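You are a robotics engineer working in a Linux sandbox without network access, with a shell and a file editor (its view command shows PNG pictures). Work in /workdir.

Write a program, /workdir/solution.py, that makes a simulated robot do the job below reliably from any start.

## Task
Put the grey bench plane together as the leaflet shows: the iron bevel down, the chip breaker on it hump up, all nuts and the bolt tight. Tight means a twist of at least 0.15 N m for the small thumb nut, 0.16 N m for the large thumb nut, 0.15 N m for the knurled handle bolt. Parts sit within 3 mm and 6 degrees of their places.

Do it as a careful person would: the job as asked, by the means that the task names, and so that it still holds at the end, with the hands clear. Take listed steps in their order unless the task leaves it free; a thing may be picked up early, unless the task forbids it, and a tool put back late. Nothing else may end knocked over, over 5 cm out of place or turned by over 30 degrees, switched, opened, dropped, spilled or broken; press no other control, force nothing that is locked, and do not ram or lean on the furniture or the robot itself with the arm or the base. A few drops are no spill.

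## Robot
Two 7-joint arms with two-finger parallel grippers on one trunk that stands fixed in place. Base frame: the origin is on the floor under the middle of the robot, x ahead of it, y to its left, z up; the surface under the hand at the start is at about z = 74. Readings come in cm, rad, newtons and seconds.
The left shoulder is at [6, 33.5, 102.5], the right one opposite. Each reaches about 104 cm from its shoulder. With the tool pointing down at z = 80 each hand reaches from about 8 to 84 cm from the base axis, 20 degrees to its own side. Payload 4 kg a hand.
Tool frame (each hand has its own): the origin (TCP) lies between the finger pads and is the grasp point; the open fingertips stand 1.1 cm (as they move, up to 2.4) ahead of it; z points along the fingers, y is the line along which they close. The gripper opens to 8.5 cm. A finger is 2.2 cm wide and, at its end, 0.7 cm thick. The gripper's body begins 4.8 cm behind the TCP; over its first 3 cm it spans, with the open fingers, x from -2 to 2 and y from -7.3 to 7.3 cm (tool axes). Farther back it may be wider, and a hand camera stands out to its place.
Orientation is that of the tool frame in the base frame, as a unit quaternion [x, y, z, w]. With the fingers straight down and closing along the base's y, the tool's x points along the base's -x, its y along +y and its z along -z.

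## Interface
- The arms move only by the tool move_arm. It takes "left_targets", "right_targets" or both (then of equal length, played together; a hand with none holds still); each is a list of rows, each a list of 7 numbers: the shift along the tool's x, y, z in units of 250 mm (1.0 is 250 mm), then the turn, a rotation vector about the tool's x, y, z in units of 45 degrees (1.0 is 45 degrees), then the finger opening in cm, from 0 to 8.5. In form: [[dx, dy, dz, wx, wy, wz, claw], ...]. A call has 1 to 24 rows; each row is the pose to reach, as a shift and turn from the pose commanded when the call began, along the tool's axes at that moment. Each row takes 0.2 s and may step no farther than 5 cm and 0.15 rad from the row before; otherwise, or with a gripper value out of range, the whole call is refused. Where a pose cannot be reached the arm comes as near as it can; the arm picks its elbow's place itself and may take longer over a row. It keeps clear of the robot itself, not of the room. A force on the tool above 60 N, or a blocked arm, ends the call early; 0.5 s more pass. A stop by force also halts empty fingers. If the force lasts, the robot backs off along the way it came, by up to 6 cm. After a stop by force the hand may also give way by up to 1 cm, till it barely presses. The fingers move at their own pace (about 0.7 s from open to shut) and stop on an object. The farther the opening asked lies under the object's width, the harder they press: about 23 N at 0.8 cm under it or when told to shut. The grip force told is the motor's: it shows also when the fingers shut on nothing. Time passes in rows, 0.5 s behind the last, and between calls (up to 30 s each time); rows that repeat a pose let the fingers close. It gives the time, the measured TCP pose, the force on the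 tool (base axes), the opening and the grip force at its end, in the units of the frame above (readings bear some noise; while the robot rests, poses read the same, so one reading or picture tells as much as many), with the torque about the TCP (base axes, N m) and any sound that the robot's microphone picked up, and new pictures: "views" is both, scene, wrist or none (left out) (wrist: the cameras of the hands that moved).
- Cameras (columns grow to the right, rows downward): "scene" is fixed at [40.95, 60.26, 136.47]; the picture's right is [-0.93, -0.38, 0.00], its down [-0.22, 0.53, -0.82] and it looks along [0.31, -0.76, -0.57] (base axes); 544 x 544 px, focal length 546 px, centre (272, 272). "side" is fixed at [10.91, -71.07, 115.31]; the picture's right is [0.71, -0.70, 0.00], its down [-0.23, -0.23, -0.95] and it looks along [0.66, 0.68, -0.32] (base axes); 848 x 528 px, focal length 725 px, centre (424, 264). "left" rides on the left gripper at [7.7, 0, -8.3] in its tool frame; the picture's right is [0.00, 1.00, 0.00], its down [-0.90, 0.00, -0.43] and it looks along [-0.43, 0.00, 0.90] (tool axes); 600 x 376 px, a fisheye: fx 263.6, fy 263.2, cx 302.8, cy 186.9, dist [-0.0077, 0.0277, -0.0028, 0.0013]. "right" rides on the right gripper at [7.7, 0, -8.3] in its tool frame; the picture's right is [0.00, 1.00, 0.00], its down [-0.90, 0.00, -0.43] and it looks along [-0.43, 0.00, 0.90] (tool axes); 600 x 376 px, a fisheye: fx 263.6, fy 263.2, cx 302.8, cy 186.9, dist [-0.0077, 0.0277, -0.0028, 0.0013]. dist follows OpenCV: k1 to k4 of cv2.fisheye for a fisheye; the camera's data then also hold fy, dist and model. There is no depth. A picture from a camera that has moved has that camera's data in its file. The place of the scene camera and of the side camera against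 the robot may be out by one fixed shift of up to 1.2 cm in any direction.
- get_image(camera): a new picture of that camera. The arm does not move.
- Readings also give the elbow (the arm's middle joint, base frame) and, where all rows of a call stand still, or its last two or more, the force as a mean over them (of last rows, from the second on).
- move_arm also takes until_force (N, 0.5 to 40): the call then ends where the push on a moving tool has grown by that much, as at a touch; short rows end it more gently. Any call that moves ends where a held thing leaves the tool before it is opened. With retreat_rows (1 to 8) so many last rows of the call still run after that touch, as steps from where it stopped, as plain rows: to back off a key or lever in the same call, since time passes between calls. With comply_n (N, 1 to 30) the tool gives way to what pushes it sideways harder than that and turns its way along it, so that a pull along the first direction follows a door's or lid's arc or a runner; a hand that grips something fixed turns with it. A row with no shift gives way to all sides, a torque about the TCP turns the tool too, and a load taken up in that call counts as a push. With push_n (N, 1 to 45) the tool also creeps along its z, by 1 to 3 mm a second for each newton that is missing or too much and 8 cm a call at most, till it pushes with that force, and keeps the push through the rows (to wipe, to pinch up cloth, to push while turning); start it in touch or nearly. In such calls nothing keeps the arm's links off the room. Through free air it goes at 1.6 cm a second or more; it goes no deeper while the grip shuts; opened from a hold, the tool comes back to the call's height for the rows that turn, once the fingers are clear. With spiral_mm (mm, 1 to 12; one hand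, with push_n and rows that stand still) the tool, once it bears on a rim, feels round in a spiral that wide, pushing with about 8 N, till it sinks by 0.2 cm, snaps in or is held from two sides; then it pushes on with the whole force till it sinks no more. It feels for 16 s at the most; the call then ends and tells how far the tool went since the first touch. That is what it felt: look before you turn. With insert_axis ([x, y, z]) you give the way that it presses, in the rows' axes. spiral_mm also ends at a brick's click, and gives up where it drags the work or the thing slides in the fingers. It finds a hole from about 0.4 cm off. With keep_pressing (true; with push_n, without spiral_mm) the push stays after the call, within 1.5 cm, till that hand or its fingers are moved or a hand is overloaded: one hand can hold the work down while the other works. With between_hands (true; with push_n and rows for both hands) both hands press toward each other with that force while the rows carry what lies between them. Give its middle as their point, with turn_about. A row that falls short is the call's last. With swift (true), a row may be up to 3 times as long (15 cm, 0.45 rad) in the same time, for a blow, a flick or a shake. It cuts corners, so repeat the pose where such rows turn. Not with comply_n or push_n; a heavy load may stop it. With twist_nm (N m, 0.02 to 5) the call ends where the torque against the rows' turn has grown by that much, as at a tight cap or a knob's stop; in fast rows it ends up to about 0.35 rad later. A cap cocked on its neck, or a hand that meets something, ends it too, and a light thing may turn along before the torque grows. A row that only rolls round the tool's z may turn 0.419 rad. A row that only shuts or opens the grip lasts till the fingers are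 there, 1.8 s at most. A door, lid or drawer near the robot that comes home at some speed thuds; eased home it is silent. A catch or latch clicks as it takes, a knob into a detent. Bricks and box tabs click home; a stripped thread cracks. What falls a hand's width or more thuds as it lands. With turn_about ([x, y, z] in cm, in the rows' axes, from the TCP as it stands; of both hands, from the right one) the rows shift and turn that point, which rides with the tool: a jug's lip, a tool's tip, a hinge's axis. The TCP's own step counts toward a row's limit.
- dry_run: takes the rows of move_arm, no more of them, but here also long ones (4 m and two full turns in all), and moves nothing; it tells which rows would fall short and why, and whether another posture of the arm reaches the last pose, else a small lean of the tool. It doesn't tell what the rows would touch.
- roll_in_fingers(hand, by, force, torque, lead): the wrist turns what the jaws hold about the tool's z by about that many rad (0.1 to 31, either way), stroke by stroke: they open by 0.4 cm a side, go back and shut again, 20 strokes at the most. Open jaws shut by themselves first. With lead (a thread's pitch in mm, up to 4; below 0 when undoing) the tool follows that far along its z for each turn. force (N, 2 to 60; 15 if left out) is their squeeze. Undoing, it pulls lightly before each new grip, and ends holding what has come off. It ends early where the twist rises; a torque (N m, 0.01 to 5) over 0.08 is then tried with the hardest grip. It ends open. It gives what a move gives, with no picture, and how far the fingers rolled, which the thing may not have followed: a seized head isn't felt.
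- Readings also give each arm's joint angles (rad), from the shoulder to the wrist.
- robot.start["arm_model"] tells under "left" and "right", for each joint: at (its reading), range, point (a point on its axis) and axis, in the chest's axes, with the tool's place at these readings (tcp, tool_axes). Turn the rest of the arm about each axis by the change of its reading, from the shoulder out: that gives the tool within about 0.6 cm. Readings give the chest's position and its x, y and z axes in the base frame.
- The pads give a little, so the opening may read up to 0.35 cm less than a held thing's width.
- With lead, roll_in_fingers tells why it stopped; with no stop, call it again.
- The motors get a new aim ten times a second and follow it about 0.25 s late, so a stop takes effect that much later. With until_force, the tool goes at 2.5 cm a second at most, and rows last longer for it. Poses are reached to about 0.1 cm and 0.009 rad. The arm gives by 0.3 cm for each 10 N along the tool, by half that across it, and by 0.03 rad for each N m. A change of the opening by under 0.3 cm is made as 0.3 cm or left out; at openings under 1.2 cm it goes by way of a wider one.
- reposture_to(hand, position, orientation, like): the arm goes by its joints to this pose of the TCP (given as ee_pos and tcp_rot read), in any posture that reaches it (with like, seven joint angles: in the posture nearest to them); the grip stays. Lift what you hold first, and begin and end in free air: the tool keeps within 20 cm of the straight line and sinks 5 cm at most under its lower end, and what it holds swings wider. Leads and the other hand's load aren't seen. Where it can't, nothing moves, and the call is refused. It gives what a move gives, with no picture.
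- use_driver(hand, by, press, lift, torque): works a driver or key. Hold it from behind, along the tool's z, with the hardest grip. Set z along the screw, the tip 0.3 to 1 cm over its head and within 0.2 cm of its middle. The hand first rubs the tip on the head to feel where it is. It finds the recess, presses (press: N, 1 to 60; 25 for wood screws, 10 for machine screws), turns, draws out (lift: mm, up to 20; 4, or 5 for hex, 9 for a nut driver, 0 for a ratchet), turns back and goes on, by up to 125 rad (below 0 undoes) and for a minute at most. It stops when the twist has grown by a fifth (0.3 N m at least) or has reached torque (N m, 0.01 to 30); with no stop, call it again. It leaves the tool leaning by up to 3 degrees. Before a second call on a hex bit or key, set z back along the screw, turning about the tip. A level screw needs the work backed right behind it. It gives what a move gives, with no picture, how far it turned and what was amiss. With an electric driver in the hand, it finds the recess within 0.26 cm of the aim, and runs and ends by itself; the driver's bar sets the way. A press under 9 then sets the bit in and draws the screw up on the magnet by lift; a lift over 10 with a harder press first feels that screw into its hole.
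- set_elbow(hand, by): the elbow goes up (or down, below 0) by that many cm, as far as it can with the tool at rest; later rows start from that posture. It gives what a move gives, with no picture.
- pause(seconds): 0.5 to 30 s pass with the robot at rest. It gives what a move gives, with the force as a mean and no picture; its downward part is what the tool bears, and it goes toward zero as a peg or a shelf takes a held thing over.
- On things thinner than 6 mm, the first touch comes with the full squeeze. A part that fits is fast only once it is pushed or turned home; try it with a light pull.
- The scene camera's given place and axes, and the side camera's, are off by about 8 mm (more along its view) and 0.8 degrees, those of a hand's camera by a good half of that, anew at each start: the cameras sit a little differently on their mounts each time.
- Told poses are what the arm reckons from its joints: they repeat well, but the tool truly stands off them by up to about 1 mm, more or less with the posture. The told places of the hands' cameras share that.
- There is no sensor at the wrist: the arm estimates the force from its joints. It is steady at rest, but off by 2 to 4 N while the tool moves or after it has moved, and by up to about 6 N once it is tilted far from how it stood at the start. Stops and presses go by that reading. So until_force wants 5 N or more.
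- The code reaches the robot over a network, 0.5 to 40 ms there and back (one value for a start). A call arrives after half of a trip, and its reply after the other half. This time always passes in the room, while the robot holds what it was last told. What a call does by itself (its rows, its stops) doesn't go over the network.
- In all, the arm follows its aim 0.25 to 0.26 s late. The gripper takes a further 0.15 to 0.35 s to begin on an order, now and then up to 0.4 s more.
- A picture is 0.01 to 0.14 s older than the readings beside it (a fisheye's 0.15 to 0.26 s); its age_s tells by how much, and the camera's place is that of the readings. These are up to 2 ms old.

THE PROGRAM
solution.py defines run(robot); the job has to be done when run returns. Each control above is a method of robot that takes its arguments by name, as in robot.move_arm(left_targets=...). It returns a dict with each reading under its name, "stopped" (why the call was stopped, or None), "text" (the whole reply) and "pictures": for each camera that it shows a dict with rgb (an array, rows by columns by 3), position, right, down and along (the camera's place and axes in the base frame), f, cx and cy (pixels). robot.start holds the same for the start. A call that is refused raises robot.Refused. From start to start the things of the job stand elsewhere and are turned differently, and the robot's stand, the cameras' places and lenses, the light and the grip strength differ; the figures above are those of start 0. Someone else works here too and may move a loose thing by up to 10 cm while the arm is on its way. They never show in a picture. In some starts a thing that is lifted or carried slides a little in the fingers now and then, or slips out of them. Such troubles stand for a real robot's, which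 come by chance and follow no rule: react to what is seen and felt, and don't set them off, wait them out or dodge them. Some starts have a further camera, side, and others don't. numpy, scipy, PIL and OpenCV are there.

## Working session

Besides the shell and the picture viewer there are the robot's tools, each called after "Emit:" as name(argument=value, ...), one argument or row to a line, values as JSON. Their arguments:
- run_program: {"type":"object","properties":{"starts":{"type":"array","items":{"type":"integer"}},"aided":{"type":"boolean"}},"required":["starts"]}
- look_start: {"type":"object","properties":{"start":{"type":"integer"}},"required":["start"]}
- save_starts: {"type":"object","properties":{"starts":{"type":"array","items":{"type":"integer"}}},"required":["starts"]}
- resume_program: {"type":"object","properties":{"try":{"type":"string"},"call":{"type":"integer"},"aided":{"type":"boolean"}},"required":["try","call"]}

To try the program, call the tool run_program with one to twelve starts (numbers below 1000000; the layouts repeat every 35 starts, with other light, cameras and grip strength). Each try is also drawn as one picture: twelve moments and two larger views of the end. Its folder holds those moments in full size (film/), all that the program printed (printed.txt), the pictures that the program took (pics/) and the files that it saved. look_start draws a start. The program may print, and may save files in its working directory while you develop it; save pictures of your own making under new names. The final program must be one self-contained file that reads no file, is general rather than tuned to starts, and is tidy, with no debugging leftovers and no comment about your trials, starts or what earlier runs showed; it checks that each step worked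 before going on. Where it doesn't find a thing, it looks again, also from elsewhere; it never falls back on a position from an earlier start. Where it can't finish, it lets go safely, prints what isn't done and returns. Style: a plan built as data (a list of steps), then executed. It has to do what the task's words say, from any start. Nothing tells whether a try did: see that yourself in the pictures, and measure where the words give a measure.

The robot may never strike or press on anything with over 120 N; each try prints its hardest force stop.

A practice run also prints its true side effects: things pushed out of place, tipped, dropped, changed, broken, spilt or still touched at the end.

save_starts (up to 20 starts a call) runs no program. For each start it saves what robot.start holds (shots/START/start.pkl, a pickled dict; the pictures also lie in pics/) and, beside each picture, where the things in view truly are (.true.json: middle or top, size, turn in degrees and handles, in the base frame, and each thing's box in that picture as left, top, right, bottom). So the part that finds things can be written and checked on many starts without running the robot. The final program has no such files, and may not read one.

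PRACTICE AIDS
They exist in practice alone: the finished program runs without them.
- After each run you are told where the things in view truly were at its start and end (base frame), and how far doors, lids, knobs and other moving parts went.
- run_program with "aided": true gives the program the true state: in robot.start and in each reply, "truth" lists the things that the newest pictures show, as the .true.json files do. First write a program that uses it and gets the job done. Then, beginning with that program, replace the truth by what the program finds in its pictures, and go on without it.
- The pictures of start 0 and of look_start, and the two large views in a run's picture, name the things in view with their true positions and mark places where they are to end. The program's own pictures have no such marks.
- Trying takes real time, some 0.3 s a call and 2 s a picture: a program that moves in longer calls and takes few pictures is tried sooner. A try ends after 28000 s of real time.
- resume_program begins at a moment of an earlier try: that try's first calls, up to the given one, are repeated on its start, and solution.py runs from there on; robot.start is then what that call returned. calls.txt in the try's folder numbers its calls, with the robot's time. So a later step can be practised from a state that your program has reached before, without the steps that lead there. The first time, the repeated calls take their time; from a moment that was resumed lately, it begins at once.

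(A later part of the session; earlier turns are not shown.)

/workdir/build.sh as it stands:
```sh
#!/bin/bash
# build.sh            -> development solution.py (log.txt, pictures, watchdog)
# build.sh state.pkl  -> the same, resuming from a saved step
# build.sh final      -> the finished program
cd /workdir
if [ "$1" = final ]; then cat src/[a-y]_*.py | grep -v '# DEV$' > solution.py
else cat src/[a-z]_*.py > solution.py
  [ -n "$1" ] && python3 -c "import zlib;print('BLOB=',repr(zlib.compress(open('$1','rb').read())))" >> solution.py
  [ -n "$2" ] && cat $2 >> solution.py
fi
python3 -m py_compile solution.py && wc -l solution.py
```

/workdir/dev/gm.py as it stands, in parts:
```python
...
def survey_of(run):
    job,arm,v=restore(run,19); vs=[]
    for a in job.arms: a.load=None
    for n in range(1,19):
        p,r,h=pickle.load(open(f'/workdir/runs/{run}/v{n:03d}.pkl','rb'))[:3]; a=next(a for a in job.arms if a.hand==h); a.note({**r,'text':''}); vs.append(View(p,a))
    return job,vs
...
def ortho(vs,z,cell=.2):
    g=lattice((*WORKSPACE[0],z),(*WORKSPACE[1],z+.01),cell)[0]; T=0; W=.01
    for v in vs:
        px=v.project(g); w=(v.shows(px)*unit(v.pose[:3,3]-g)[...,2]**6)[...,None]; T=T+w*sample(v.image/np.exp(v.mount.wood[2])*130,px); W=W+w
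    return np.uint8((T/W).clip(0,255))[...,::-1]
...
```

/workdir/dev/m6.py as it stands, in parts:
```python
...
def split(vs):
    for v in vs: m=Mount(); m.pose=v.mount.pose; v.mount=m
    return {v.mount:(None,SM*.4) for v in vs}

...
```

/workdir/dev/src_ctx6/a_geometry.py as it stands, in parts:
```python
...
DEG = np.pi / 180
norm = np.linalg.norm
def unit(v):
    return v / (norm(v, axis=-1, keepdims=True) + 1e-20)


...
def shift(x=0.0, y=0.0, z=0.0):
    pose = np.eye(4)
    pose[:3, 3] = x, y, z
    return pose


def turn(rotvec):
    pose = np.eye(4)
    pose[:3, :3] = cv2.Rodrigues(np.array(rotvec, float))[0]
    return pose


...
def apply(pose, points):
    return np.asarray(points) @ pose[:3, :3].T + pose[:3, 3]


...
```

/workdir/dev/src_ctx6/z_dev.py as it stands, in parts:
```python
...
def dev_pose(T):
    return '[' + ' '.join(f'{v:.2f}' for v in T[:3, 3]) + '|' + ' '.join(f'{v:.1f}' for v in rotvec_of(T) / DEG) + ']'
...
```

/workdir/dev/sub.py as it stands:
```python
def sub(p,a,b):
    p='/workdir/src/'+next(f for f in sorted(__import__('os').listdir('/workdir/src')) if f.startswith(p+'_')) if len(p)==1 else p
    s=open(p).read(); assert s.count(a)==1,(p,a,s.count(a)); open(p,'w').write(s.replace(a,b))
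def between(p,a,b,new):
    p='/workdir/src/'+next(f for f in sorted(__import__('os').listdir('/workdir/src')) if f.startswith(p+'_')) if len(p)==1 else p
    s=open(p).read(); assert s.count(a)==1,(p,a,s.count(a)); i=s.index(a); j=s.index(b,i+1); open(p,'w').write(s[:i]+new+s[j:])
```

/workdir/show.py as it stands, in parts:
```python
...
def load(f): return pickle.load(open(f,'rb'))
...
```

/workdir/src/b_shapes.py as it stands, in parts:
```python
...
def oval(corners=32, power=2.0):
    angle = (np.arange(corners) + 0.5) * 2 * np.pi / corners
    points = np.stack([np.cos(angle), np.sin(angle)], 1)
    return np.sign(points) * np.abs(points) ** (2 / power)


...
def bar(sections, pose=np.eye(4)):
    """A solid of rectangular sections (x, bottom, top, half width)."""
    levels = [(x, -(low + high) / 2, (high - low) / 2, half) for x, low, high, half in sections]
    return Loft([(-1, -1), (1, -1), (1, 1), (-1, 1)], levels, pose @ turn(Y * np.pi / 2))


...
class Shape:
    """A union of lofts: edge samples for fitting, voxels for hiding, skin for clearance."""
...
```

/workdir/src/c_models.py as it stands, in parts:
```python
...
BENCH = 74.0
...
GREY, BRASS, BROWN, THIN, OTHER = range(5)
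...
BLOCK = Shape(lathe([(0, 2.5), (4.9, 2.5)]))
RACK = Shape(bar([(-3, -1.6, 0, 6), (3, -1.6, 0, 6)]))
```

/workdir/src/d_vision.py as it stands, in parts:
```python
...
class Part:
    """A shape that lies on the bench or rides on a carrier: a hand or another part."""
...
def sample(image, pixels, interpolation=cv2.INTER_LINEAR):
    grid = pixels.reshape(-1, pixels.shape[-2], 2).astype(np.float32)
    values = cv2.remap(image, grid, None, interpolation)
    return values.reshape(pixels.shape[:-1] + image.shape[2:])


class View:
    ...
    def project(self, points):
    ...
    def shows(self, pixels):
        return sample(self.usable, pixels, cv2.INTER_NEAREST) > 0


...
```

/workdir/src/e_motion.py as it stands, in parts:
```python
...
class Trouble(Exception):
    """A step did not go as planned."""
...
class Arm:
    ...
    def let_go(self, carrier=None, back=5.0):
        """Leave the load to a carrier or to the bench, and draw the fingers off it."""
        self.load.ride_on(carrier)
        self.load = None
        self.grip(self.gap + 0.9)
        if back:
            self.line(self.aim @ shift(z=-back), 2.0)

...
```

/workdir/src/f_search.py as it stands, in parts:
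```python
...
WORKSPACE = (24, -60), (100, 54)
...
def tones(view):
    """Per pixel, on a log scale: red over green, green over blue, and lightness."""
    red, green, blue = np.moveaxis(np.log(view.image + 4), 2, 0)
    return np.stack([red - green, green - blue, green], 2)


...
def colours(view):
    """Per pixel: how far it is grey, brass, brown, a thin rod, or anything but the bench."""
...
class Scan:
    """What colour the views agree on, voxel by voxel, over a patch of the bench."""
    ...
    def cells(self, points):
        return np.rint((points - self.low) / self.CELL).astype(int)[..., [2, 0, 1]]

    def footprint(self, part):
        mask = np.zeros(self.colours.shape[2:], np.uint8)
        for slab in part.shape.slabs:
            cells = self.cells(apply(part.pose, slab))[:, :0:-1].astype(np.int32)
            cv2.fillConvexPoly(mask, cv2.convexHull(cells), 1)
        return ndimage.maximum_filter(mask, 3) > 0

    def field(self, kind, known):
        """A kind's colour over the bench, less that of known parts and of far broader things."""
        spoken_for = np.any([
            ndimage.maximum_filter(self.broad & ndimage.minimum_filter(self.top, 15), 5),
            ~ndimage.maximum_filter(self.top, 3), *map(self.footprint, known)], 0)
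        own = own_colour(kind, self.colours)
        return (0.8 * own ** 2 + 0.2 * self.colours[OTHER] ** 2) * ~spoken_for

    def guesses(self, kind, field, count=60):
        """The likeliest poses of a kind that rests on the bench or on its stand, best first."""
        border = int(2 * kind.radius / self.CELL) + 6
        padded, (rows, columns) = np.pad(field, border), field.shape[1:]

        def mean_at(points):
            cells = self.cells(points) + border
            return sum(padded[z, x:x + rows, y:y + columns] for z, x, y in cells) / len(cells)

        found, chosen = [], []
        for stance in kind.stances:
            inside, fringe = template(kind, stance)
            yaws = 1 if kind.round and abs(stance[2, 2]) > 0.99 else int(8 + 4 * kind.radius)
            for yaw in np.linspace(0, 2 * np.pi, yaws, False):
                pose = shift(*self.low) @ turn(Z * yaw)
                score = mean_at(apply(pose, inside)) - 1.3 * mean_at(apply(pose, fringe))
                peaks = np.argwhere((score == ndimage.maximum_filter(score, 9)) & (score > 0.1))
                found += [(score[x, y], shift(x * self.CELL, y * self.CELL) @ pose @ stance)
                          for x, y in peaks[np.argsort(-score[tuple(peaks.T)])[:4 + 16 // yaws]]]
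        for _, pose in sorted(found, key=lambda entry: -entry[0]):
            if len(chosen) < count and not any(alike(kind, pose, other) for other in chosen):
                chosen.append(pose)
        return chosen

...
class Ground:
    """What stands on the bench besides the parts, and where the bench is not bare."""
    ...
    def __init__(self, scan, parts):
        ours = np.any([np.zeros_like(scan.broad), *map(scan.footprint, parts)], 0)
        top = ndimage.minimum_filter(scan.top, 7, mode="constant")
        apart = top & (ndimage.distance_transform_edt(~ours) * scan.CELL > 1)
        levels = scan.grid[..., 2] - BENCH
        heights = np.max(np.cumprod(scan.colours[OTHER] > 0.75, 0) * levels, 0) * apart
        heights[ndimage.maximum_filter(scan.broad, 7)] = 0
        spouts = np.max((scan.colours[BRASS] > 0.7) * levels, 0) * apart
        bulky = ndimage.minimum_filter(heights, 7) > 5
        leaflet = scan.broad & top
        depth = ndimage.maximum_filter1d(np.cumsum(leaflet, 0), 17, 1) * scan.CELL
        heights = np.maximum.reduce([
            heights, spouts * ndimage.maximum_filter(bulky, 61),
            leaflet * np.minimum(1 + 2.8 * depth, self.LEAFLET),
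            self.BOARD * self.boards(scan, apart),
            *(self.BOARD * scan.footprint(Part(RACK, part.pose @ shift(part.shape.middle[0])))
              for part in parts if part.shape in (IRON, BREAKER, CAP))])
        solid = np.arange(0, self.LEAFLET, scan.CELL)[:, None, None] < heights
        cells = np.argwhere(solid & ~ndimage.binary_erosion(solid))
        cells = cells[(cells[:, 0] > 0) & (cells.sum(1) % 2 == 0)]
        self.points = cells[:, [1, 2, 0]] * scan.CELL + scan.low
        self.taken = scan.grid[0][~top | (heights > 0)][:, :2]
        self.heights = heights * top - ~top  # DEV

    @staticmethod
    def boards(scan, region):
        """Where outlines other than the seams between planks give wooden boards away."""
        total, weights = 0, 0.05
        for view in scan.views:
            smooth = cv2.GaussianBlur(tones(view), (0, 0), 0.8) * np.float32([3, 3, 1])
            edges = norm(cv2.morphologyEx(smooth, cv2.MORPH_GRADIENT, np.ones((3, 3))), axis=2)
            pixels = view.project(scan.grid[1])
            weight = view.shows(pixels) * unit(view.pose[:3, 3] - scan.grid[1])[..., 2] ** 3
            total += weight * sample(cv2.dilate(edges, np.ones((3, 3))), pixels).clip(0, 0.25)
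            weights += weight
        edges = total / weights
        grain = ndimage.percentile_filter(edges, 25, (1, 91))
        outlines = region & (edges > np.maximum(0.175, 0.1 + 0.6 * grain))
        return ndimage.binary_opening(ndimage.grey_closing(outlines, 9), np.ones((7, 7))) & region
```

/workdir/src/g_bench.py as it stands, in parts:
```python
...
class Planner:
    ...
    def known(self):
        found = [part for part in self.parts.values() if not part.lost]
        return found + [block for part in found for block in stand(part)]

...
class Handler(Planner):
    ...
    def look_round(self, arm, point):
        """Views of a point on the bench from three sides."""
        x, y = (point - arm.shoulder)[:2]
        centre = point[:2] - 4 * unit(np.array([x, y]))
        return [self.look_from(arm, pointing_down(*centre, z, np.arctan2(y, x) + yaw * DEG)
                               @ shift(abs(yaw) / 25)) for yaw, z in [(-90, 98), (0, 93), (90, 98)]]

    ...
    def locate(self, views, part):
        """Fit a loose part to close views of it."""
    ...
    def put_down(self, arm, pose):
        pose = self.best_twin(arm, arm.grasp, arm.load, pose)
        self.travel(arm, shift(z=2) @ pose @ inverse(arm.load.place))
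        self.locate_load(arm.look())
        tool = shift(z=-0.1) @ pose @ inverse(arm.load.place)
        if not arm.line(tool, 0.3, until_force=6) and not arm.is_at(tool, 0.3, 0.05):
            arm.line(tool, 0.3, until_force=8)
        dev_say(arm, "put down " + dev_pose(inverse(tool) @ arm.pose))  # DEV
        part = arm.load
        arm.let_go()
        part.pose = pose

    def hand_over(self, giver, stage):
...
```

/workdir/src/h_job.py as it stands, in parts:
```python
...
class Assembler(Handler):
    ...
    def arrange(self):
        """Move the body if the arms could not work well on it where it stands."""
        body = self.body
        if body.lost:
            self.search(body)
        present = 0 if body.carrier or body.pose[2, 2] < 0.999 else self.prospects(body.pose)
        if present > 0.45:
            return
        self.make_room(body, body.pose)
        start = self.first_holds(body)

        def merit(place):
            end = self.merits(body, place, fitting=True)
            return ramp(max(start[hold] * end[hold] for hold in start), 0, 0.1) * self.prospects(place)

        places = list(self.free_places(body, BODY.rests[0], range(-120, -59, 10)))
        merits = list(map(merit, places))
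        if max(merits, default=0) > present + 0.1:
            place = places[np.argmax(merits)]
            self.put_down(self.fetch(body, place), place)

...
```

```bash
cd /workdir && cat > /tmp/e2.py <<'E'
exec(open('/workdir/dev/sub.py').read())
sub('c','''RACK = Shape(''','''PIN_BOARD = Shape(bar([(-8.1, 0, 0.7, 2.15), (8.1, 0, 0.7, 2.15)]))
RACK = Shape(''')
sub('f','''            self.BOARD * self.boards(scan, apart),
''','''            self.BOARD * self.boards(edges, apart),
            self.BOARD * scan.footprint(self.pin_board(scan, edges * apart)),
''')
sub('f','''        levels = scan.grid[..., 2] - BENCH
''','''        levels, edges = scan.grid[..., 2] - BENCH, scan.edges()
''')
s=open('/workdir/src/f_search.py').read()
i=s.index('''    @staticmethod
    def boards(''')
s=s[:i]+'''    @staticmethod
    def boards(edges, region):
        """Where outlines other than the seams between planks give wooden boards away."""
        grain = ndimage.percentile_filter(edges, 25, (1, 91))
        outlines = region & (edges > np.maximum(0.175, 0.1 + 0.6 * grain))
        return ndimage.binary_opening(ndimage.grey_closing(outlines, 9), np.ones((7, 7))) & region

    @staticmethod
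    def pin_board(scan, edges):
        """The board with pins, which has the bench's colour and shows only by its outline."""
        chance, found = np.random.default_rng(0), []
        rim = np.clip(2.5 * oval(80), -1, 1) * PIN_BOARD.corners.max(0)[:2]
        rim, beyond = (np.c_[ring, np.zeros(80)] for ring in (rim, rim + 1.2 * np.sign(rim)))
        inside = chance.choice(PIN_BOARD.skin, 40) * (X + Y)
        for yaw in np.arange(0, 180, 3) * DEG:
            pose = shift(*scan.low) @ turn(Z * yaw)
            score = sum(weight * scan.mean_at(field, apply(pose, points)) for weight, field, points in [
                (1, edges[None], rim), (-0.7, edges[None], beyond), (-0.15, scan.colours[OTHER], inside)])
            x, y = np.unravel_index(score.argmax(), score.shape)
            found.append((score[x, y], shift(x * scan.CELL, y * scan.CELL) @ pose))
        Ground.found = found  # DEV
        return Part(PIN_BOARD, max(found, key=lambda entry: entry[0])[1])
'''
open('/workdir/src/f_search.py','w').write(s)
sub('f','''    def field(self, kind, known):''','''    def mean_at(self, field, points):
        """The mean of a field at some points, for every shift of them over the patch."""
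        (levels, rows, columns), cells = field.shape, self.cells(points)
        border = np.abs(cells[:, 1:]).max()
        total = np.zeros((rows + 2 * border, columns + 2 * border), np.float32)
        for z, x, y in cells[(cells[:, 0] >= 0) & (cells[:, 0] < levels)]:
            total[border - x:border - x + rows, border - y:border - y + columns] += field[z]
        return total[border:border + rows, border:border + columns] / len(cells)

    def edges(self):
        """How strong an edge the views show at each place just above the bench."""
        total, weights = 0, 0.05
        for view in self.views:
            smooth = cv2.GaussianBlur(tones(view), (0, 0), 0.8) * np.float32([3, 3, 1])
            edges = norm(cv2.morphologyEx(smooth, cv2.MORPH_GRADIENT, np.ones((3, 3))), axis=2)
            pixels = view.project(self.grid[1])
            weight = view.shows(pixels) * unit(view.pose[:3, 3] - self.grid[1])[..., 2] ** 3
            total += weight * sample(cv2.dilate(edges, np.ones((3, 3))), pixels).clip(0, 0.25)
            weights += weight
        return total / weights

    def field(self, kind, known):''')
between('f','''        border = int(2 * kind.radius / self.CELL) + 6''','''        found, chosen = [], []''','')
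sub('f','''                score = mean_at(apply(pose, inside)) - 1.3 * mean_at(apply(pose, fringe))
''','''                score = self.mean_at(field, apply(pose, inside))
                score -= 1.3 * self.mean_at(field, apply(pose, fringe))
''')
E
cp -r src dev/src_ctx7; python3 /tmp/e2.py; ./build.sh; cat dev/rs.py; cat > /tmp/t2.py <<'E'
exec(open('/workdir/dev/gm.py').read().split("if __name__")[0])
for run in sys.argv[1:]:
    try: job,vs=survey_of(run)
    except Exception as e: print(run,e); continue
    scan=Scan(vs,*WORKSPACE,height=1.3); t=time.time()
    g=Ground(scan,job.known()); f=sorted(Ground.found,key=lambda e:-e[0]); b=f[0]
    second=next((e for e in f if norm((e[1]-b[1])[:3,3])>4),f[-1])
    print(run,round(b[0],3),dev_pose(b[1]),'second',round(second[0],3),dev_pose(second[1]),'rel frog',(b[1]-job.parts['frog'].pose)[:2,3],round(time.time()-t,1),flush=True)
    o=ortho(vs,74.4); m=cv2.resize(np.uint8(g.heights>0),o.shape[1::-1],interpolation=cv2.INTER_NEAREST)
    o=np.ascontiguousarray(o); cv2.drawContours(o,cv2.findContours(m,cv2.RETR_LIST,cv2.CHAIN_APPROX_NONE)[0],-1,(255,0,0),1)
    cv2.imwrite(f'/tmp/pb{run}.png',o[::-1,::-1])
E
export OMP_NUM_THREADS=1; python3 /tmp/t2.py 030_start57 030_start98 031_start52 031_start84 031_start88 031_start97 030_start104 & python3 /tmp/t2.py 029_start40 029_start42 029_start46 029_start48 027_start50 027_start53 027_start63; wait
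```

```text
2169 solution.py
exec(open('/workdir/dev/off.py').read()); cv2.setNumThreads(1)
class R:
    start=pickle.load(open('/workdir/shots/5/start.pkl','rb'))
def restore(run,n):
    p,r,h,m,st,tr=pickle.load(open(f'/workdir/runs/{run}/v{n:03d}.pkl','rb'))
    job=Assembler(R); DEVT['job']=job; DEVT['now']=tr; DEVN[0]=n; dev_load(job,st)
    for a in job.arms:
        a.note({**r,'text':''})
        for q in job.parts.values():
            if q.carrier is a: a.load=q; a.nominal=q.shape.grasps[0]; a.grasp=replace(a.nominal)
    arm=next(a for a in job.arms if a.hand==h)
    return job,arm,View(p,arm)
def views_of(run,ns):
    job,arm,v=restore(run,ns[0]); vs=[]
    for n in ns:
        p,r,h=pickle.load(open(f'/workdir/runs/{run}/v{n:03d}.pkl','rb'))[:3]; a=next(a for a in job.arms if a.hand==h); a.note({**r,'text':''}); vs.append(View(p,a))
    return job,vs
030_start57 0.139 [90.40 34.80 74.00|0.0 0.0 0.0] second 0.131 [96.40 -50.00 74.00|0.0 0.0 90.0] rel frog [40.865 66.218] 1.2
029_start40 0.138 [56.40 -22.40 74.00|0.0 0.0 87.0] second 0.121 [90.40 -27.20 74.00|0.0 0.0 0.0] rel frog [ 6.006 -0.932] 1.2
030_start98 0.154 [60.80 -22.40 74.00|0.0 0.0 90.0] second 0.125 [90.40 -50.40 74.00|0.0 0.0 0.0] rel frog [11.324  4.063] 1.2
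029_start42 0.17 [60.80 -12.80 74.00|0.0 0.0 90.0] second 0.156 [48.40 -56.00 74.00|0.0 0.0 0.0] rel frog [11.353  3.684] 1.4
031_start52 0.142 [66.00 -27.20 74.00|0.0 0.0 90.0] second 0.116 [79.60 6.80 74.00|0.0 0.0 3.0] rel frog [11.562  4.173] 1.3
029_start46 0.16 [61.60 -56.00 74.00|0.0 0.0 0.0] second 0.159 [70.00 44.00 74.00|0.0 0.0 90.0] rel frog [ 17.112 -39.617] 1.2
031_start84 0.141 [65.20 28.80 74.00|0.0 0.0 90.0] second 0.132 [71.60 25.60 74.00|0.0 0.0 6.0] rel frog [25.779 60.265] 1.3
029_start48 0.153 [60.80 -32.40 74.00|0.0 0.0 90.0] second 0.142 [90.40 -56.80 74.00|0.0 0.0 0.0] rel frog [11.3    4.029] 1.2
031_start88 0.149 [80.00 34.00 74.00|0.0 0.0 90.0] second 0.138 [66.00 -22.40 74.00|0.0 0.0 87.0] rel frog [25.531 60.402] 1.2
027_start50 0.15 [75.20 24.00 74.00|0.0 0.0 90.0] second 0.139 [90.40 30.00 74.00|0.0 0.0 0.0] rel frog [25.725 60.407] 1.2
031_start97 0.161 [56.00 -22.40 74.00|0.0 0.0 90.0] second 0.129 [90.40 40.00 74.00|0.0 0.0 0.0] rel frog [11.4    3.997] 1.4
027_start53 0.149 [66.00 -22.40 74.00|0.0 0.0 87.0] second 0.148 [80.00 33.60 74.00|0.0 0.0 90.0] rel frog [11.517  4.02 ] 1.3
030_start104 0.163 [65.20 44.00 74.00|0.0 0.0 90.0] second 0.158 [45.60 -56.40 74.00|0.0 0.0 0.0] rel frog [25.679 60.489] 1.2
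027_start63 0.163 [60.80 -22.40 74.00|0.0 0.0 90.0] second 0.132 [90.40 -50.40 74.00|0.0 0.0 0.0] rel frog [11.404  3.988] 1.3
```

```bash
cd /workdir && cat > /tmp/e2.py <<'E'
exec(open('/workdir/dev/sub.py').read())
between('f','''        chance, found = np.random.default_rng(0), []
        rim =''','''            x, y = np.unravel_index''','''        square = np.c_[oval(80) / np.abs(oval(80)).max(1, keepdims=True), np.zeros(80)]
        size, found = PIN_BOARD.corners.max(0), []
        cues = [(1, edges[None], size), (-0.6, edges[None], size + 1.2),
                (-0.3, edges[None], size - 1.2), (-0.15, scan.colours[OTHER], size - 1.2)]
        for yaw in np.arange(0, 180, 3) * DEG:
            pose = shift(*scan.low) @ turn(Z * yaw)
            score = sum(weight * scan.mean_at(field, apply(pose, square * half))
                        for weight, field, half in cues)
''')
E
python3 /tmp/e2.py; ./build.sh
export OMP_NUM_THREADS=1; python3 /tmp/t2.py 030_start57 030_start98 031_start52 031_start84 031_start88 031_start97 030_start104 026_start5 026_start7 & python3 /tmp/t2.py 029_start40 029_start42 029_start46 029_start48 027_start50 027_start53 027_start63 027_start69 026_start13; wait
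```

```text
2169 solution.py
029_start40 0.114 [56.00 -22.40 74.00|0.0 0.0 87.0] second 0.097 [70.40 33.60 74.00|0.0 0.0 93.0] rel frog [ 5.606 -0.932] 1.9
030_start57 0.093 [75.20 28.80 74.00|0.0 0.0 90.0] second 0.093 [90.40 34.80 74.00|0.0 0.0 0.0] rel frog [25.665 60.218] 2.1
029_start42 0.14 [60.80 -12.80 74.00|0.0 0.0 87.0] second 0.098 [90.00 49.60 74.00|0.0 0.0 0.0] rel frog [11.353  3.684] 2.1
030_start98 0.123 [60.80 -22.40 74.00|0.0 0.0 87.0] second 0.082 [48.40 39.20 74.00|0.0 0.0 177.0] rel frog [11.324  4.063] 2.0
029_start46 0.12 [56.00 -12.40 74.00|0.0 0.0 93.0] second 0.084 [70.80 43.60 74.00|0.0 0.0 84.0] rel frog [11.512  3.983] 1.9
031_start52 0.111 [66.00 -27.20 74.00|0.0 0.0 87.0] second 0.07 [71.60 -34.00 74.00|0.0 0.0 159.0] rel frog [11.562  4.173] 2.3
031_start84 0.1 [65.20 28.80 74.00|0.0 0.0 90.0] second 0.082 [80.40 -56.00 74.00|0.0 0.0 0.0] rel frog [25.779 60.265] 2.3
029_start48 0.121 [60.80 -32.40 74.00|0.0 0.0 87.0] second 0.089 [90.40 29.60 74.00|0.0 0.0 0.0] rel frog [11.3    4.029] 2.9
031_start88 0.114 [66.00 -22.40 74.00|0.0 0.0 87.0] second 0.083 [89.60 40.00 74.00|0.0 0.0 0.0] rel frog [11.531  4.002] 2.3
027_start50 0.105 [75.20 24.00 74.00|0.0 0.0 90.0] second 0.081 [48.40 30.00 74.00|0.0 0.0 0.0] rel frog [25.725 60.407] 2.1
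027_start53 0.114 [66.00 -22.40 74.00|0.0 0.0 87.0] second 0.081 [90.00 39.60 74.00|0.0 0.0 0.0] rel frog [11.517  4.02 ] 2.5
031_start97 0.125 [56.00 -22.40 74.00|0.0 0.0 87.0] second 0.09 [90.40 40.00 74.00|0.0 0.0 0.0] rel frog [11.4    3.997] 2.6
030_start104 0.121 [51.20 -12.40 74.00|0.0 0.0 93.0] second 0.089 [80.40 50.00 74.00|0.0 0.0 0.0] rel frog [11.679  4.089] 2.0
027_start63 0.131 [60.80 -22.40 74.00|0.0 0.0 87.0] second 0.085 [90.00 -50.40 74.00|0.0 0.0 177.0] rel frog [11.404  3.988] 2.4
026_start5 0.107 [70.00 33.60 74.00|0.0 0.0 90.0] second 0.106 [56.00 -22.40 74.00|0.0 0.0 87.0] rel frog [25.615 60.101] 2.1
027_start69 0.12 [50.80 -12.40 74.00|0.0 0.0 90.0] second 0.082 [90.40 -40.80 74.00|0.0 0.0 0.0] rel frog [11.325  3.999] 2.0
026_start7 [Errno 2] No such file or directory: '/workdir/runs/026_start7/v019.pkl'
026_start13 0.121 [60.80 -32.40 74.00|0.0 0.0 87.0] second 0.097 [90.40 29.60 74.00|0.0 0.0 0.0] rel frog [11.262  4.041] 1.7
```

```bash
cd /workdir && cat > /tmp/t3.py <<'E'
exec(open('/workdir/dev/gm.py').read().split("if __name__")[0])
for run in sys.argv[1:]:
    job,vs=survey_of(run)
    scan=Scan(vs,*WORKSPACE,height=1.3); parts=job.known()
    ours = np.any([np.zeros_like(scan.broad), *map(scan.footprint, parts)], 0)
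    top = ndimage.minimum_filter(scan.top, 7, mode="constant")
    apart = top & (ndimage.distance_transform_edt(~ours) * scan.CELL > 1)
    e=scan.edges(); scan.views=None
    pickle.dump((scan.__dict__,e,apart,job.parts['frog'].pose),open(f'/tmp/pq{run}.pkl','wb'))
E
export OMP_NUM_THREADS=1; python3 /tmp/t3.py 030_start57 030_start98 031_start52 031_start84 031_start88 031_start97 030_start104 026_start5 & python3 /tmp/t3.py 029_start42 029_start46 029_start48 027_start50 027_start53 027_start63 027_start69 026_start13; wait
cat > /tmp/t4.py <<'E'
exec(open('/workdir/dev/rs.py').read())
for f in sorted(glob.glob('/tmp/pq*.pkl')):
    d,e,apart,frog=pickle.load(open(f,'rb')); scan=Scan.__new__(Scan); scan.__dict__=d
    out=[]
    for mode in range(3):
        edges=(e-(0.5 if mode!=0 else 0)*ndimage.percentile_filter(e,25,(1,91)))*apart
        square = np.c_[oval(60) / np.abs(oval(60)).max(1, keepdims=True), np.zeros(60)]
        size, found = PIN_BOARD.corners.max(0), []
        pins=np.array([(2.8,0,0),(-2.4,1.5,0),(-2.4,-1.5,0),(-5.8,0,0)])
        cues = [(1, edges[None], square*size), (-0.6, e[None] if mode==2 else edges[None], square*(size + 1.2)),
                (-0.15, scan.colours[OTHER], square*(size - 1.2)), (0.5,edges[None],pins)]
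        S=[]
        for yaw in np.arange(0, 360, 3) * DEG:
            pose = shift(*scan.low) @ turn(Z * yaw)
            S.append(sum(w * scan.mean_at(field, apply(pose, p)) for w, field, p in cues))
        S=np.array(S); M=S.max(0); near=norm(scan.grid[0][...,:2]-(frog[:2,3]+(11.4,4)),axis=2)<3
        k=np.unravel_index((S*near).argmax(),S.shape)
        out.append(f"{M[near].max():.3f}/{M[~near].max():.3f} {k[0]*3} {np.round(scan.grid[0][k[1:]][:2]-frog[:2,3],1)}")
    print(f[7:-4],*out,sep='   ')
E
python3 /tmp/t4.py
```

```text
026_start13   0.277/0.207 90 [11.3  4. ]   0.245/0.178 87 [11.7  4. ]   0.225/0.156 87 [11.7  4. ]
026_start5   0.263/0.239 87 [11.6  4.1]   0.228/0.175 87 [11.6  4.1]   0.205/0.147 87 [11.6  4.1]
027_start50   0.232/0.206 87 [11.3  4. ]   0.187/0.161 87 [11.3  4. ]   0.131/0.132 87 [11.3  4. ]
027_start53   0.277/0.251 87 [11.5  4. ]   0.230/0.181 87 [11.5  4. ]   0.200/0.126 87 [11.5  4. ]
027_start63   0.289/0.242 87 [11.4  4. ]   0.248/0.185 87 [11.4  4. ]   0.225/0.163 87 [11.4  4. ]
027_start69   0.275/0.230 90 [11.3  4. ]   0.243/0.186 90 [11.3  4. ]   0.223/0.156 90 [11.3  4. ]
029_start42   0.295/0.247 90 [11.4  3.7]   0.241/0.183 90 [11.4  3.7]   0.200/0.152 90 [11.4  3.7]
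029_start46   0.278/0.236 90 [11.5  4. ]   0.234/0.176 90 [11.1  4. ]   0.178/0.145 90 [11.1  4. ]
029_start48   0.280/0.211 87 [11.3  4. ]   0.238/0.167 87 [11.3  4. ]   0.212/0.141 87 [11.3  4. ]
030_start104   0.274/0.229 90 [11.3  4.1]   0.245/0.201 90 [11.3  4.1]   0.225/0.169 90 [11.3  4.1]
030_start57   0.235/0.235 87 [11.7  3.8]   0.202/0.176 87 [11.7  3.8]   0.166/0.150 87 [11.7  3.8]
030_start98   0.276/0.247 90 [11.3  4.1]   0.237/0.191 87 [11.3  4.1]   0.216/0.154 87 [11.3  4.1]
031_start52   0.264/0.218 87 [11.6  4.2]   0.232/0.180 87 [11.6  4.2]   0.214/0.163 87 [11.6  4.2]
031_start84   0.173/0.227 105 [10.2  3.9]   0.140/0.175 96 [11.4  3.9]   0.100/0.144 96 [11.4  3.9]
031_start88   0.271/0.250 87 [11.5  4. ]   0.235/0.191 87 [11.5  4. ]   0.211/0.136 87 [11.5  4. ]
031_start97   0.280/0.248 87 [11.4  4. ]   0.248/0.192 87 [11.4  4. ]   0.227/0.146 87 [11.4  4. ]
```

```bash
cd /workdir && sed -i 's/for mode in range(3):/for mode in range(3):\n        reg=apart\&~ndimage.maximum_filter(ndimage.minimum_filter(scan.colours[OTHER,0],[5,5,4][mode])>.4,[11,15,13][mode])/; s/(0.5 if mode!=0 else 0)/0.6/; s/))\*apart/))*reg/; s/e\[None\] if mode==2 else edges\[None\]/edges[None]/; s/{k\[0\]\*3}/{np.round(scan.grid[0][np.unravel_index((M*~near).argmax(),M.shape)][:2]-frog[:2,3])} {k[0]*3}/' /tmp/t4.py; OMP_NUM_THREADS=1 python3 /tmp/t4.py
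```

```text
026_start13   0.238/0.162 [12. -1.] 87 [11.7  4. ]   0.238/0.162 [12. -1.] 87 [11.7  4. ]   0.238/0.162 [12. -1.] 87 [11.7  4. ]
026_start5   0.221/0.164 [12.  9.] 87 [11.6  4.1]   0.221/0.164 [12.  9.] 87 [11.6  4.1]   0.221/0.164 [12.  9.] 87 [11.6  4.1]
027_start50   0.178/0.143 [11. -1.] 87 [11.3  4. ]   0.174/0.143 [11. -1.] 87 [11.3  4. ]   0.168/0.137 [12. -1.] 90 [11.7  3.6]
027_start53   0.220/0.146 [12. -1.] 87 [11.5  4. ]   0.229/0.146 [12. -1.] 87 [11.5  4. ]   0.227/0.146 [12. -1.] 87 [11.5  4. ]
027_start63   0.239/0.177 [11.  9.] 87 [11.4  4. ]   0.239/0.177 [11.  9.] 87 [11.4  4. ]   0.240/0.179 [11. 10.] 87 [11.4  4. ]
027_start69   0.237/0.171 [11. 10.] 90 [11.3  4. ]   0.237/0.171 [11. 10.] 90 [11.3  4. ]   0.237/0.172 [11. 10.] 90 [11.3  4. ]
029_start42   0.231/0.154 [12.  9.] 93 [11.4  3.7]   0.231/0.154 [12.  9.] 93 [11.4  3.7]   0.190/0.136 [  9. -34.] 87 [11.4  4.1]
029_start46   0.226/0.150 [  9. -40.] 90 [11.1  4. ]   0.176/0.150 [  9. -40.] 87 [11.5  4. ]   0.214/0.150 [  9. -40.] 90 [11.1  3.6]
029_start48   0.229/0.159 [11. -1.] 87 [11.3  4. ]   0.229/0.159 [11. -1.] 87 [11.3  4. ]   0.229/0.159 [11. -1.] 87 [11.3  4. ]
030_start104   0.239/0.176 [11.  9.] 90 [11.3  4.1]   0.239/0.176 [11.  9.] 90 [11.3  4.1]   0.239/0.177 [11.  9.] 90 [11.3  4.1]
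030_start57   0.195/0.153 [17. -1.] 87 [11.7  3.8]   0.183/0.153 [17. -1.] 90 [11.3  3.8]   0.187/0.153 [17. -1.] 90 [11.3  3.8]
030_start98   0.229/0.168 [11.  9.] 87 [11.3  4.1]   0.229/0.168 [11.  9.] 87 [11.3  4.1]   0.230/0.169 [11.  9.] 90 [11.3  4.1]
031_start52   0.225/0.174 [12.  9.] 87 [11.6  4.2]   0.225/0.174 [12.  9.] 87 [11.6  4.2]   0.225/0.174 [12.  9.] 87 [11.6  4.2]
031_start84   0.112/0.119 [ 33. -23.] 111 [10.2  3.9]   0.103/0.104 [12. -7.] 105 [10.2  3.9]   0.110/0.104 [12. -7.] 96 [11.   3.9]
031_start88   0.227/0.148 [12. -1.] 87 [11.5  4. ]   0.234/0.148 [12. -1.] 87 [11.5  4. ]   0.227/0.148 [12. -1.] 87 [11.5  4. ]
031_start97   0.241/0.166 [11. 10.] 87 [11.4  4. ]   0.241/0.167 [11. 10.] 87 [11.4  4. ]   0.241/0.167 [11. 10.] 87 [11.4  4. ]
```

```bash
cd /workdir && cat > /tmp/e2.py <<'E'
exec(open('/workdir/dev/sub.py').read())
s=open('/workdir/src/f_search.py').read()
i=s.index('''    @staticmethod
    def boards(''')
s=s[:i]+'''    @staticmethod
    def boards(edges):
        """Where outlines give wooden boards away."""
        return ndimage.binary_opening(ndimage.grey_closing(edges > 0.1, 9), np.ones((7, 7)))

    @staticmethod
    def pin_board(scan, edges):
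        """The board with the four pins, whose outline is too open to be filled in."""
        bare = ndimage.maximum_filter(ndimage.minimum_filter(scan.colours[OTHER, 0], 4), 13) < 0.4
        square = np.c_[oval(60) / np.abs(oval(60)).max(1, keepdims=True), np.zeros(60)]
        size, edges, found = PIN_BOARD.corners.max(0), (edges * bare)[None], []
        cues = [(1, edges, square * size), (-0.6, edges, square * (size + 1.2)),
                (-0.15, scan.colours[OTHER], square * (size - 1.2)), (0.5, edges, BOARD_PINS)]
        for yaw in np.arange(0, 360, 3) * DEG:
            pose = shift(*scan.low) @ turn(Z * yaw)
            score = sum(weight * scan.mean_at(field, apply(pose, points))
                        for weight, field, points in cues)
            x, y = np.unravel_index(score.argmax(), score.shape)
            found.append((score[x, y], shift(x * scan.CELL, y * scan.CELL) @ pose))
        Ground.found = found  # DEV
        return Part(PIN_BOARD, max(found, key=lambda entry: entry[0])[1])
'''
open('/workdir/src/f_search.py','w').write(s)
sub('c','''RACK = Shape(''','''BOARD_PINS = [(2.8, 0, 0), (-2.4, 1.5, 0), (-2.4, -1.5, 0), (-5.8, 0, 0)]
RACK = Shape(''')
sub('f','''            self.BOARD * self.boards(edges, apart),
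            self.BOARD * scan.footprint(self.pin_board(scan, edges * apart)),
''','''            self.BOARD * apart * (pin_board | self.boards(edges - seams.clip(0.075), apart)),
''')
sub('f','''        levels, edges = scan.grid[..., 2] - BENCH, scan.edges()
''','''        levels, edges = scan.grid[..., 2] - BENCH, scan.edges()
        seams = 0.6 * ndimage.percentile_filter(edges, 25, (1, 91))
        pin_board = scan.footprint(self.pin_board(scan, (edges - seams) * apart))
''')
sub('f','''    def boards(edges):
        """Where outlines give wooden boards away."""
        return ndimage.binary_opening(ndimage.grey_closing(edges > 0.1, 9), np.ones((7, 7)))
''','''    def boards(edges, region):
        """Where outlines give wooden boards away."""
        outlines = region & (edges > 0.1)
        return ndimage.binary_opening(ndimage.grey_closing(outlines, 9), np.ones((7, 7)))
''')
sub('f','''[~top | (heights > 0)][:, :2]''','''[~top | pin_board | (heights > 0)][:, :2]''')
sub('g','''        part = arm.load
        arm.let_go()
        part.pose = pose
''','''        part, propped = arm.load, (arm.pose - tool)[2, 3] > 0.33 + arm.grasp.overhang
        arm.let_go()
        part.pose = pose
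        if propped:
            self.taken = np.r_[self.taken, part.points[:, :2]]
            self.locate(self.look_round(arm, part.middle), part)
            if not part.lies_flat:
                raise Trouble("it came down on something")
''')
sub('h','''body.carrier or body.pose[2, 2] < 0.999 else''','''body.carrier or not body.lies_flat else''')
E
python3 /tmp/e2.py; ./build.sh; cat src/d_vision.py
export OMP_NUM_THREADS=1; python3 /tmp/t2.py 030_start57 031_start52 & python3 /tmp/t2.py 031_start84 027_start50; wait; python3 -c "
import cv2,numpy as np
T=[cv2.imread(f'/tmp/pb{r}.png') for r in '030_start57 031_start52 031_start84 027_start50'.split()]
cv2.imwrite('/tmp/a.png',np.vstack([np.hstack(T[:2]),np.hstack(T[2:])]))"
```

```text
2176 solution.py


# ------------------------------------------------------------------ vision

# How far a thing may be from where it is expected: cm along x, y and z, then rad about them.
CAMERA = (0.5, 0.5, 0.7, 0.01, 0.01, 0.01)
RESTING = (1, 1, 0.005, 0.002, 0.002, 0.2)
NEARBY = (1, 1, 0.08, 0.004, 0.004, 0.1)
LOOSE = (1, 1, 0.5, 0.15, 0.15, 0.2)
GRIPPED = (0.2, 0.1, 0.02, 0.01, 0.02, 0.01)
SLID = (0.6, 0.1, 0.6, 0.05, 0.15, 0.02)
NUDGED = (0.3, 0.3, 0.1, 0.003, 0.003, 0.03)
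PINNED = (0.1, 0.1, 0.003, 0.001, 0.001, 0.02)
SEATED = (0.1, 0.1, 0.3, 0.03, 0.03, 0.05)


class Part:
    """A shape that lies on the bench or rides on a carrier: a hand or another part."""

    def __init__(self, shape, place, carrier=None, lost=False):
        self.shape, self.place, self.carrier, self.lost = shape, place, carrier, lost

    @property
    def pose(self):
        return self.carrier.pose @ self.place if self.carrier else self.place

    @pose.setter
    def pose(self, pose):
        self.place = rigid(inverse(self.carrier.pose) @ pose if self.carrier else pose)

    def ride_on(self, carrier):
        pose, self.carrier = self.pose, carrier
        self.pose = pose

    def lineage(self):
        return [self, *self.carrier.lineage()] if isinstance(self.carrier, Part) else [self]

    @property
    def middle(self):
        return apply(self.pose, self.shape.middle)

    @property
    def points(self):
        return apply(self.pose, self.shape.skin)

    @property
    def lies_flat(self):
        """Whether it rests on the bench or on its stand, and leans on nothing else."""
        def bearing(pose):
            return np.array([norm(swing(pose[:3, 2], Z)), apply(pose, self.shape.middle)[2]])

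        return any(np.all(np.abs(bearing(self.pose) - bearing(shift(z=BENCH) @ stance)) < (0.03, 0.2))
                   for stance in self.shape.stances)

    def hides(self, points, eye):
        back = inverse(self.pose)
        return self.shape.hides(apply(back, points), apply(back, eye))


class Mount:
    """How a hand camera truly sits, relative to its told place, and how it sees the bench."""

    def __init__(self):
        self.pose, self.wood = np.eye(4), None


def sample(image, pixels, interpolation=cv2.INTER_LINEAR):
    grid = pixels.reshape(-1, pixels.shape[-2], 2).astype(np.float32)
    values = cv2.remap(image, grid, None, interpolation)
    return values.reshape(pixels.shape[:-1] + image.shape[2:])


class View:
    """A picture from a hand camera."""

    def __init__(self, picture, arm):
        self.lens, self.arm, self.mount, self.tool = picture, arm, arm.mount, arm.pose
        axes = np.stack([picture["right"], picture["down"], picture["along"]], 1)
        self.told = shift(*picture["position"]) @ turn(rotvec_of(axes))
        self.image = cv2.GaussianBlur(np.float32(picture["rgb"]), (0, 0), 0.5)
        self.colours = None
        self.past_hand = self.free_of_hand(arm.pose, arm.gap)
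        self.usable = self.past_hand & ~self.silhouette(arm.load, 3) if arm.load else self.past_hand
        self.pads = [Part(PAD, arm.pose @ shift(0, side * (arm.gap / 2 + 0.27), fingertip(arm.gap)))
                     for side in (-1, 1)]

    def carried_along(self):
        """The view of what the hand holds, as if taken from where the hand is now."""
        view = copy.copy(self)
        view.told, view.usable = self.arm.pose @ inverse(self.tool) @ self.told, self.past_hand
        return view

    @property
    def pose(self):
        return self.told @ self.mount.pose

    def project(self, points):
        x, y, z = np.moveaxis(apply(inverse(self.pose), points), -1, 0)
        lens, radius = self.lens, np.hypot(x, y) + 1e-9
        angle = np.minimum(np.arctan2(radius, z), 1.5)
        if lens.get("model") == "fisheye":
            scale = angle * np.polyval([*lens["dist"][::-1], 1], angle ** 2) / radius
        else:
            scale = np.tan(angle) / radius
        return np.stack([lens["cx"] + lens["f"] * x * scale,
                         lens["cy"] + lens.get("fy", lens["f"]) * y * scale], -1)

    def free_of_hand(self, tool, gap):
        """The pixels inside the lens's circle that the gripper does not cover."""
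        mask = np.zeros(self.image.shape[:2], np.uint8)
        centre = round(self.lens["cx"]), round(self.lens["cy"])
        cv2.circle(mask, centre, int(0.48 * mask.shape[1]), 1, -1)
        mask[[0, 1, -2, -1]] = 0
        for corners in finger_hulls(gap):
            pixels = np.rint(self.project(apply(tool, corners))).astype(np.int32)
            cv2.fillConvexPoly(mask, cv2.convexHull(pixels), 0)
        return cv2.erode(mask, np.ones((5, 5), np.uint8))

    def silhouette(self, part, margin=0):
        mask = np.zeros(self.image.shape[:2], np.uint8)
        for slab in part.shape.slabs:
            pixels = np.rint(self.project(apply(part.pose, slab))).astype(np.int32)
            cv2.fillConvexPoly(mask, cv2.convexHull(pixels), 1)
        return cv2.dilate(mask, np.ones((2 * margin + 1,) * 2, np.uint8))

    def shows(self, pixels):
        return sample(self.usable, pixels, cv2.INTER_NEAREST) > 0


class Outline:
    """The visible edge samples of one part in one view."""

    STEP = 0.5

    def __init__(self, view, part, others=()):
        if part.carrier is view.arm:
            view, others = view.carried_along(), ()
        self.view, self.part = view, part
        eye = view.pose[:3, 3]
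        points, tangents, outside = part.shape.contour(apply(inverse(part.pose), eye))
        pixels = view.project(apply(part.pose, points))
        keep = np.zeros(len(points), bool)
        if len(points):
            keep[np.unique(np.floor(pixels / 2.5) @ [1, 4096], return_index=True)[1]] = True
            keep &= view.shows(pixels) | (part in view.pads)
        for other in others:
            if other is not part and other.carrier is not view.arm and keep.any():
                keep[keep] = ~other.hides(apply(part.pose, outside[keep]), eye)
        self.points, self.tangents = points[keep], tangents[keep]

    def __len__(self):
        return len(self.points)

    def match(self, reach):
        """For each sample: pixels to the nearest clear edge, trust in it, and pixels per cm."""
        view, pose = self.view, self.part.pose
        world = apply(pose, self.points)
        pixels = view.project(world)
        slope = np.stack([view.project(world + 0.01 * a) - pixels for a in (X, Y, Z)], 2) / 0.01
        along = unit(np.einsum("nij,nj->ni", slope, self.tangents @ pose[:3, :3].T))
        across = along[:, ::-1] * [-1, 1]
        offsets = np.arange(-reach - 1, reach + 1.01, self.STEP)
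        line = pixels[:, None] + offsets[:, None] * across[:, None]
        a, b, c = (sample(view.image, line + k * along[:, None], cv2.INTER_CUBIC)
                   for k in (-1.2, 0, 1.2))
        mean = (a + b + c) / 3
        contrast = norm(mean[:, 2:] - mean[:, :-2], axis=2)
        askew = norm(c - a, axis=2)[:, 2:-2] / 2.4
        left, peak, right = contrast[:, :-2], contrast[:, 1:-1], contrast[:, 2:]
        offsets = offsets[2:-2]
        trust = np.clip((peak - 1.5 * askew - 2) / 8, 0, 1) * (peak > left) * (peak >= right)
        merit = trust * np.sqrt(peak) * np.exp(-0.8 * (offsets / reach) ** 2)
        best = np.arange(len(self)), merit.argmax(1)
        bend = np.maximum(2 * peak[best] - left[best] - right[best], 1e-6)
        fine = np.clip((right[best] - left[best]) / (2 * bend), -0.5, 0.5)
        miss = offsets[best[1]] + self.STEP * fine
        return miss, trust[best], np.einsum("ni,nij->nj", across, slope)


def outlines(views, parts, others=()):
    found = (Outline(view, part, [*parts, *others]) for view in views for part in parts)
    return [outline for outline in found if len(outline) >= 8]


def fit(views, parts, freedom, reaches, others=()):
    """Move parts and mounts until the model edges lie on the picture edges.

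    freedom maps each movable thing to (frame, spread): how far it may shift along and turn
    about that frame's axes. A mount's frame is the camera's own, given as None."""
    things = list(freedom)
    stiffness = 1 / np.concatenate([freedom[thing][1] for thing in things]) ** 2
    moved = np.zeros(len(stiffness))
    for reach in reaches:
        seen = outlines(views, parts, others)
        seen += [Outline(view, pad) for view in views for pad in view.pads
                 if view.mount in freedom and reach <= 2]
        for _ in range(3):
            normal, pull = np.diag(stiffness), -stiffness * moved
            for outline in seen:
                miss, trust, slope = outline.match(reach)
                world = apply(outline.part.pose, outline.points)
                rows = np.zeros((len(miss), len(moved)))
                for thing in (*outline.part.lineage(), outline.view.mount):
                    if thing in freedom:
                        frame, sign = freedom[thing][0], 1
                        if frame is None:
                            frame, sign = outline.view.pose, -1
                        first = 6 * things.index(thing)
                        lever = np.cross(world - frame[:3, 3], slope)
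                        rows[:, first:first + 3] = sign * slope @ frame[:3, :3]
                        rows[:, first + 3:first + 6] = sign * lever @ frame[:3, :3]
                weight = trust / (reach ** 2 + 12 * miss ** 2)
                normal += rows.T @ (rows * weight[:, None])
                pull += rows.T @ (miss * weight)
            step = np.linalg.solve(normal, pull)
            moved += step
            for thing, change in zip(things, step.reshape(-1, 6)):
                frame, motion = freedom[thing][0], shift(*change[:3]) @ turn(change[3:])
                if frame is None:
                    thing.pose = thing.pose @ motion
                else:
                    thing.pose = frame @ motion @ inverse(frame) @ thing.pose


def edge_support(views, part, others=()):
    """The share of a part's visible model edges that the pictures confirm."""
    hits = total = 0
    for outline in outlines(views, [part], others):
        miss, trust, _ = outline.match(1.5)
        hits += np.sum(trust * (np.abs(miss) < 1.2))
        total += len(outline)
    return hits / (total + 5)


def best_fit(views, part, trials, others=()):
    """Fit a part from several (pose, frame, spread, reaches); return the best one's support.

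    A later trial has to do clearly better than an earlier one."""
    best, support = part.pose, -1
    for pose, frame, spread, reaches in trials:
        part.pose = pose
        fit(views, [part], {part: (frame, spread)}, reaches, others)
        found = edge_support(views, part, others)
        if found > support + 0.06:
            best, support = part.pose, found
        if support > 0.78:
            break
    part.pose = best
    return support
030_start57 0.187 [60.80 -27.60 74.00|0.0 0.0 90.0] second 0.153 [66.80 -32.40 74.00|0.0 0.0 171.0] rel frog [11.265  3.818] 1.8
031_start84 0.11 [50.40 -27.60 74.00|0.0 0.0 96.0] second 0.104 [51.20 -38.00 74.00|-0.0 -0.0 -90.0] rel frog [10.979  3.865] 2.1
031_start52 0.225 [66.00 -27.20 74.00|0.0 0.0 87.0] second 0.174 [66.00 -22.00 74.00|-0.0 -0.0 -90.0] rel frog [11.562  4.173] 2.1
027_start50 0.168 [61.20 -32.80 74.00|0.0 0.0 90.0] second 0.137 [61.20 -37.20 74.00|-0.0 -0.0 -90.0] rel frog [11.725  3.607] 2.1
```

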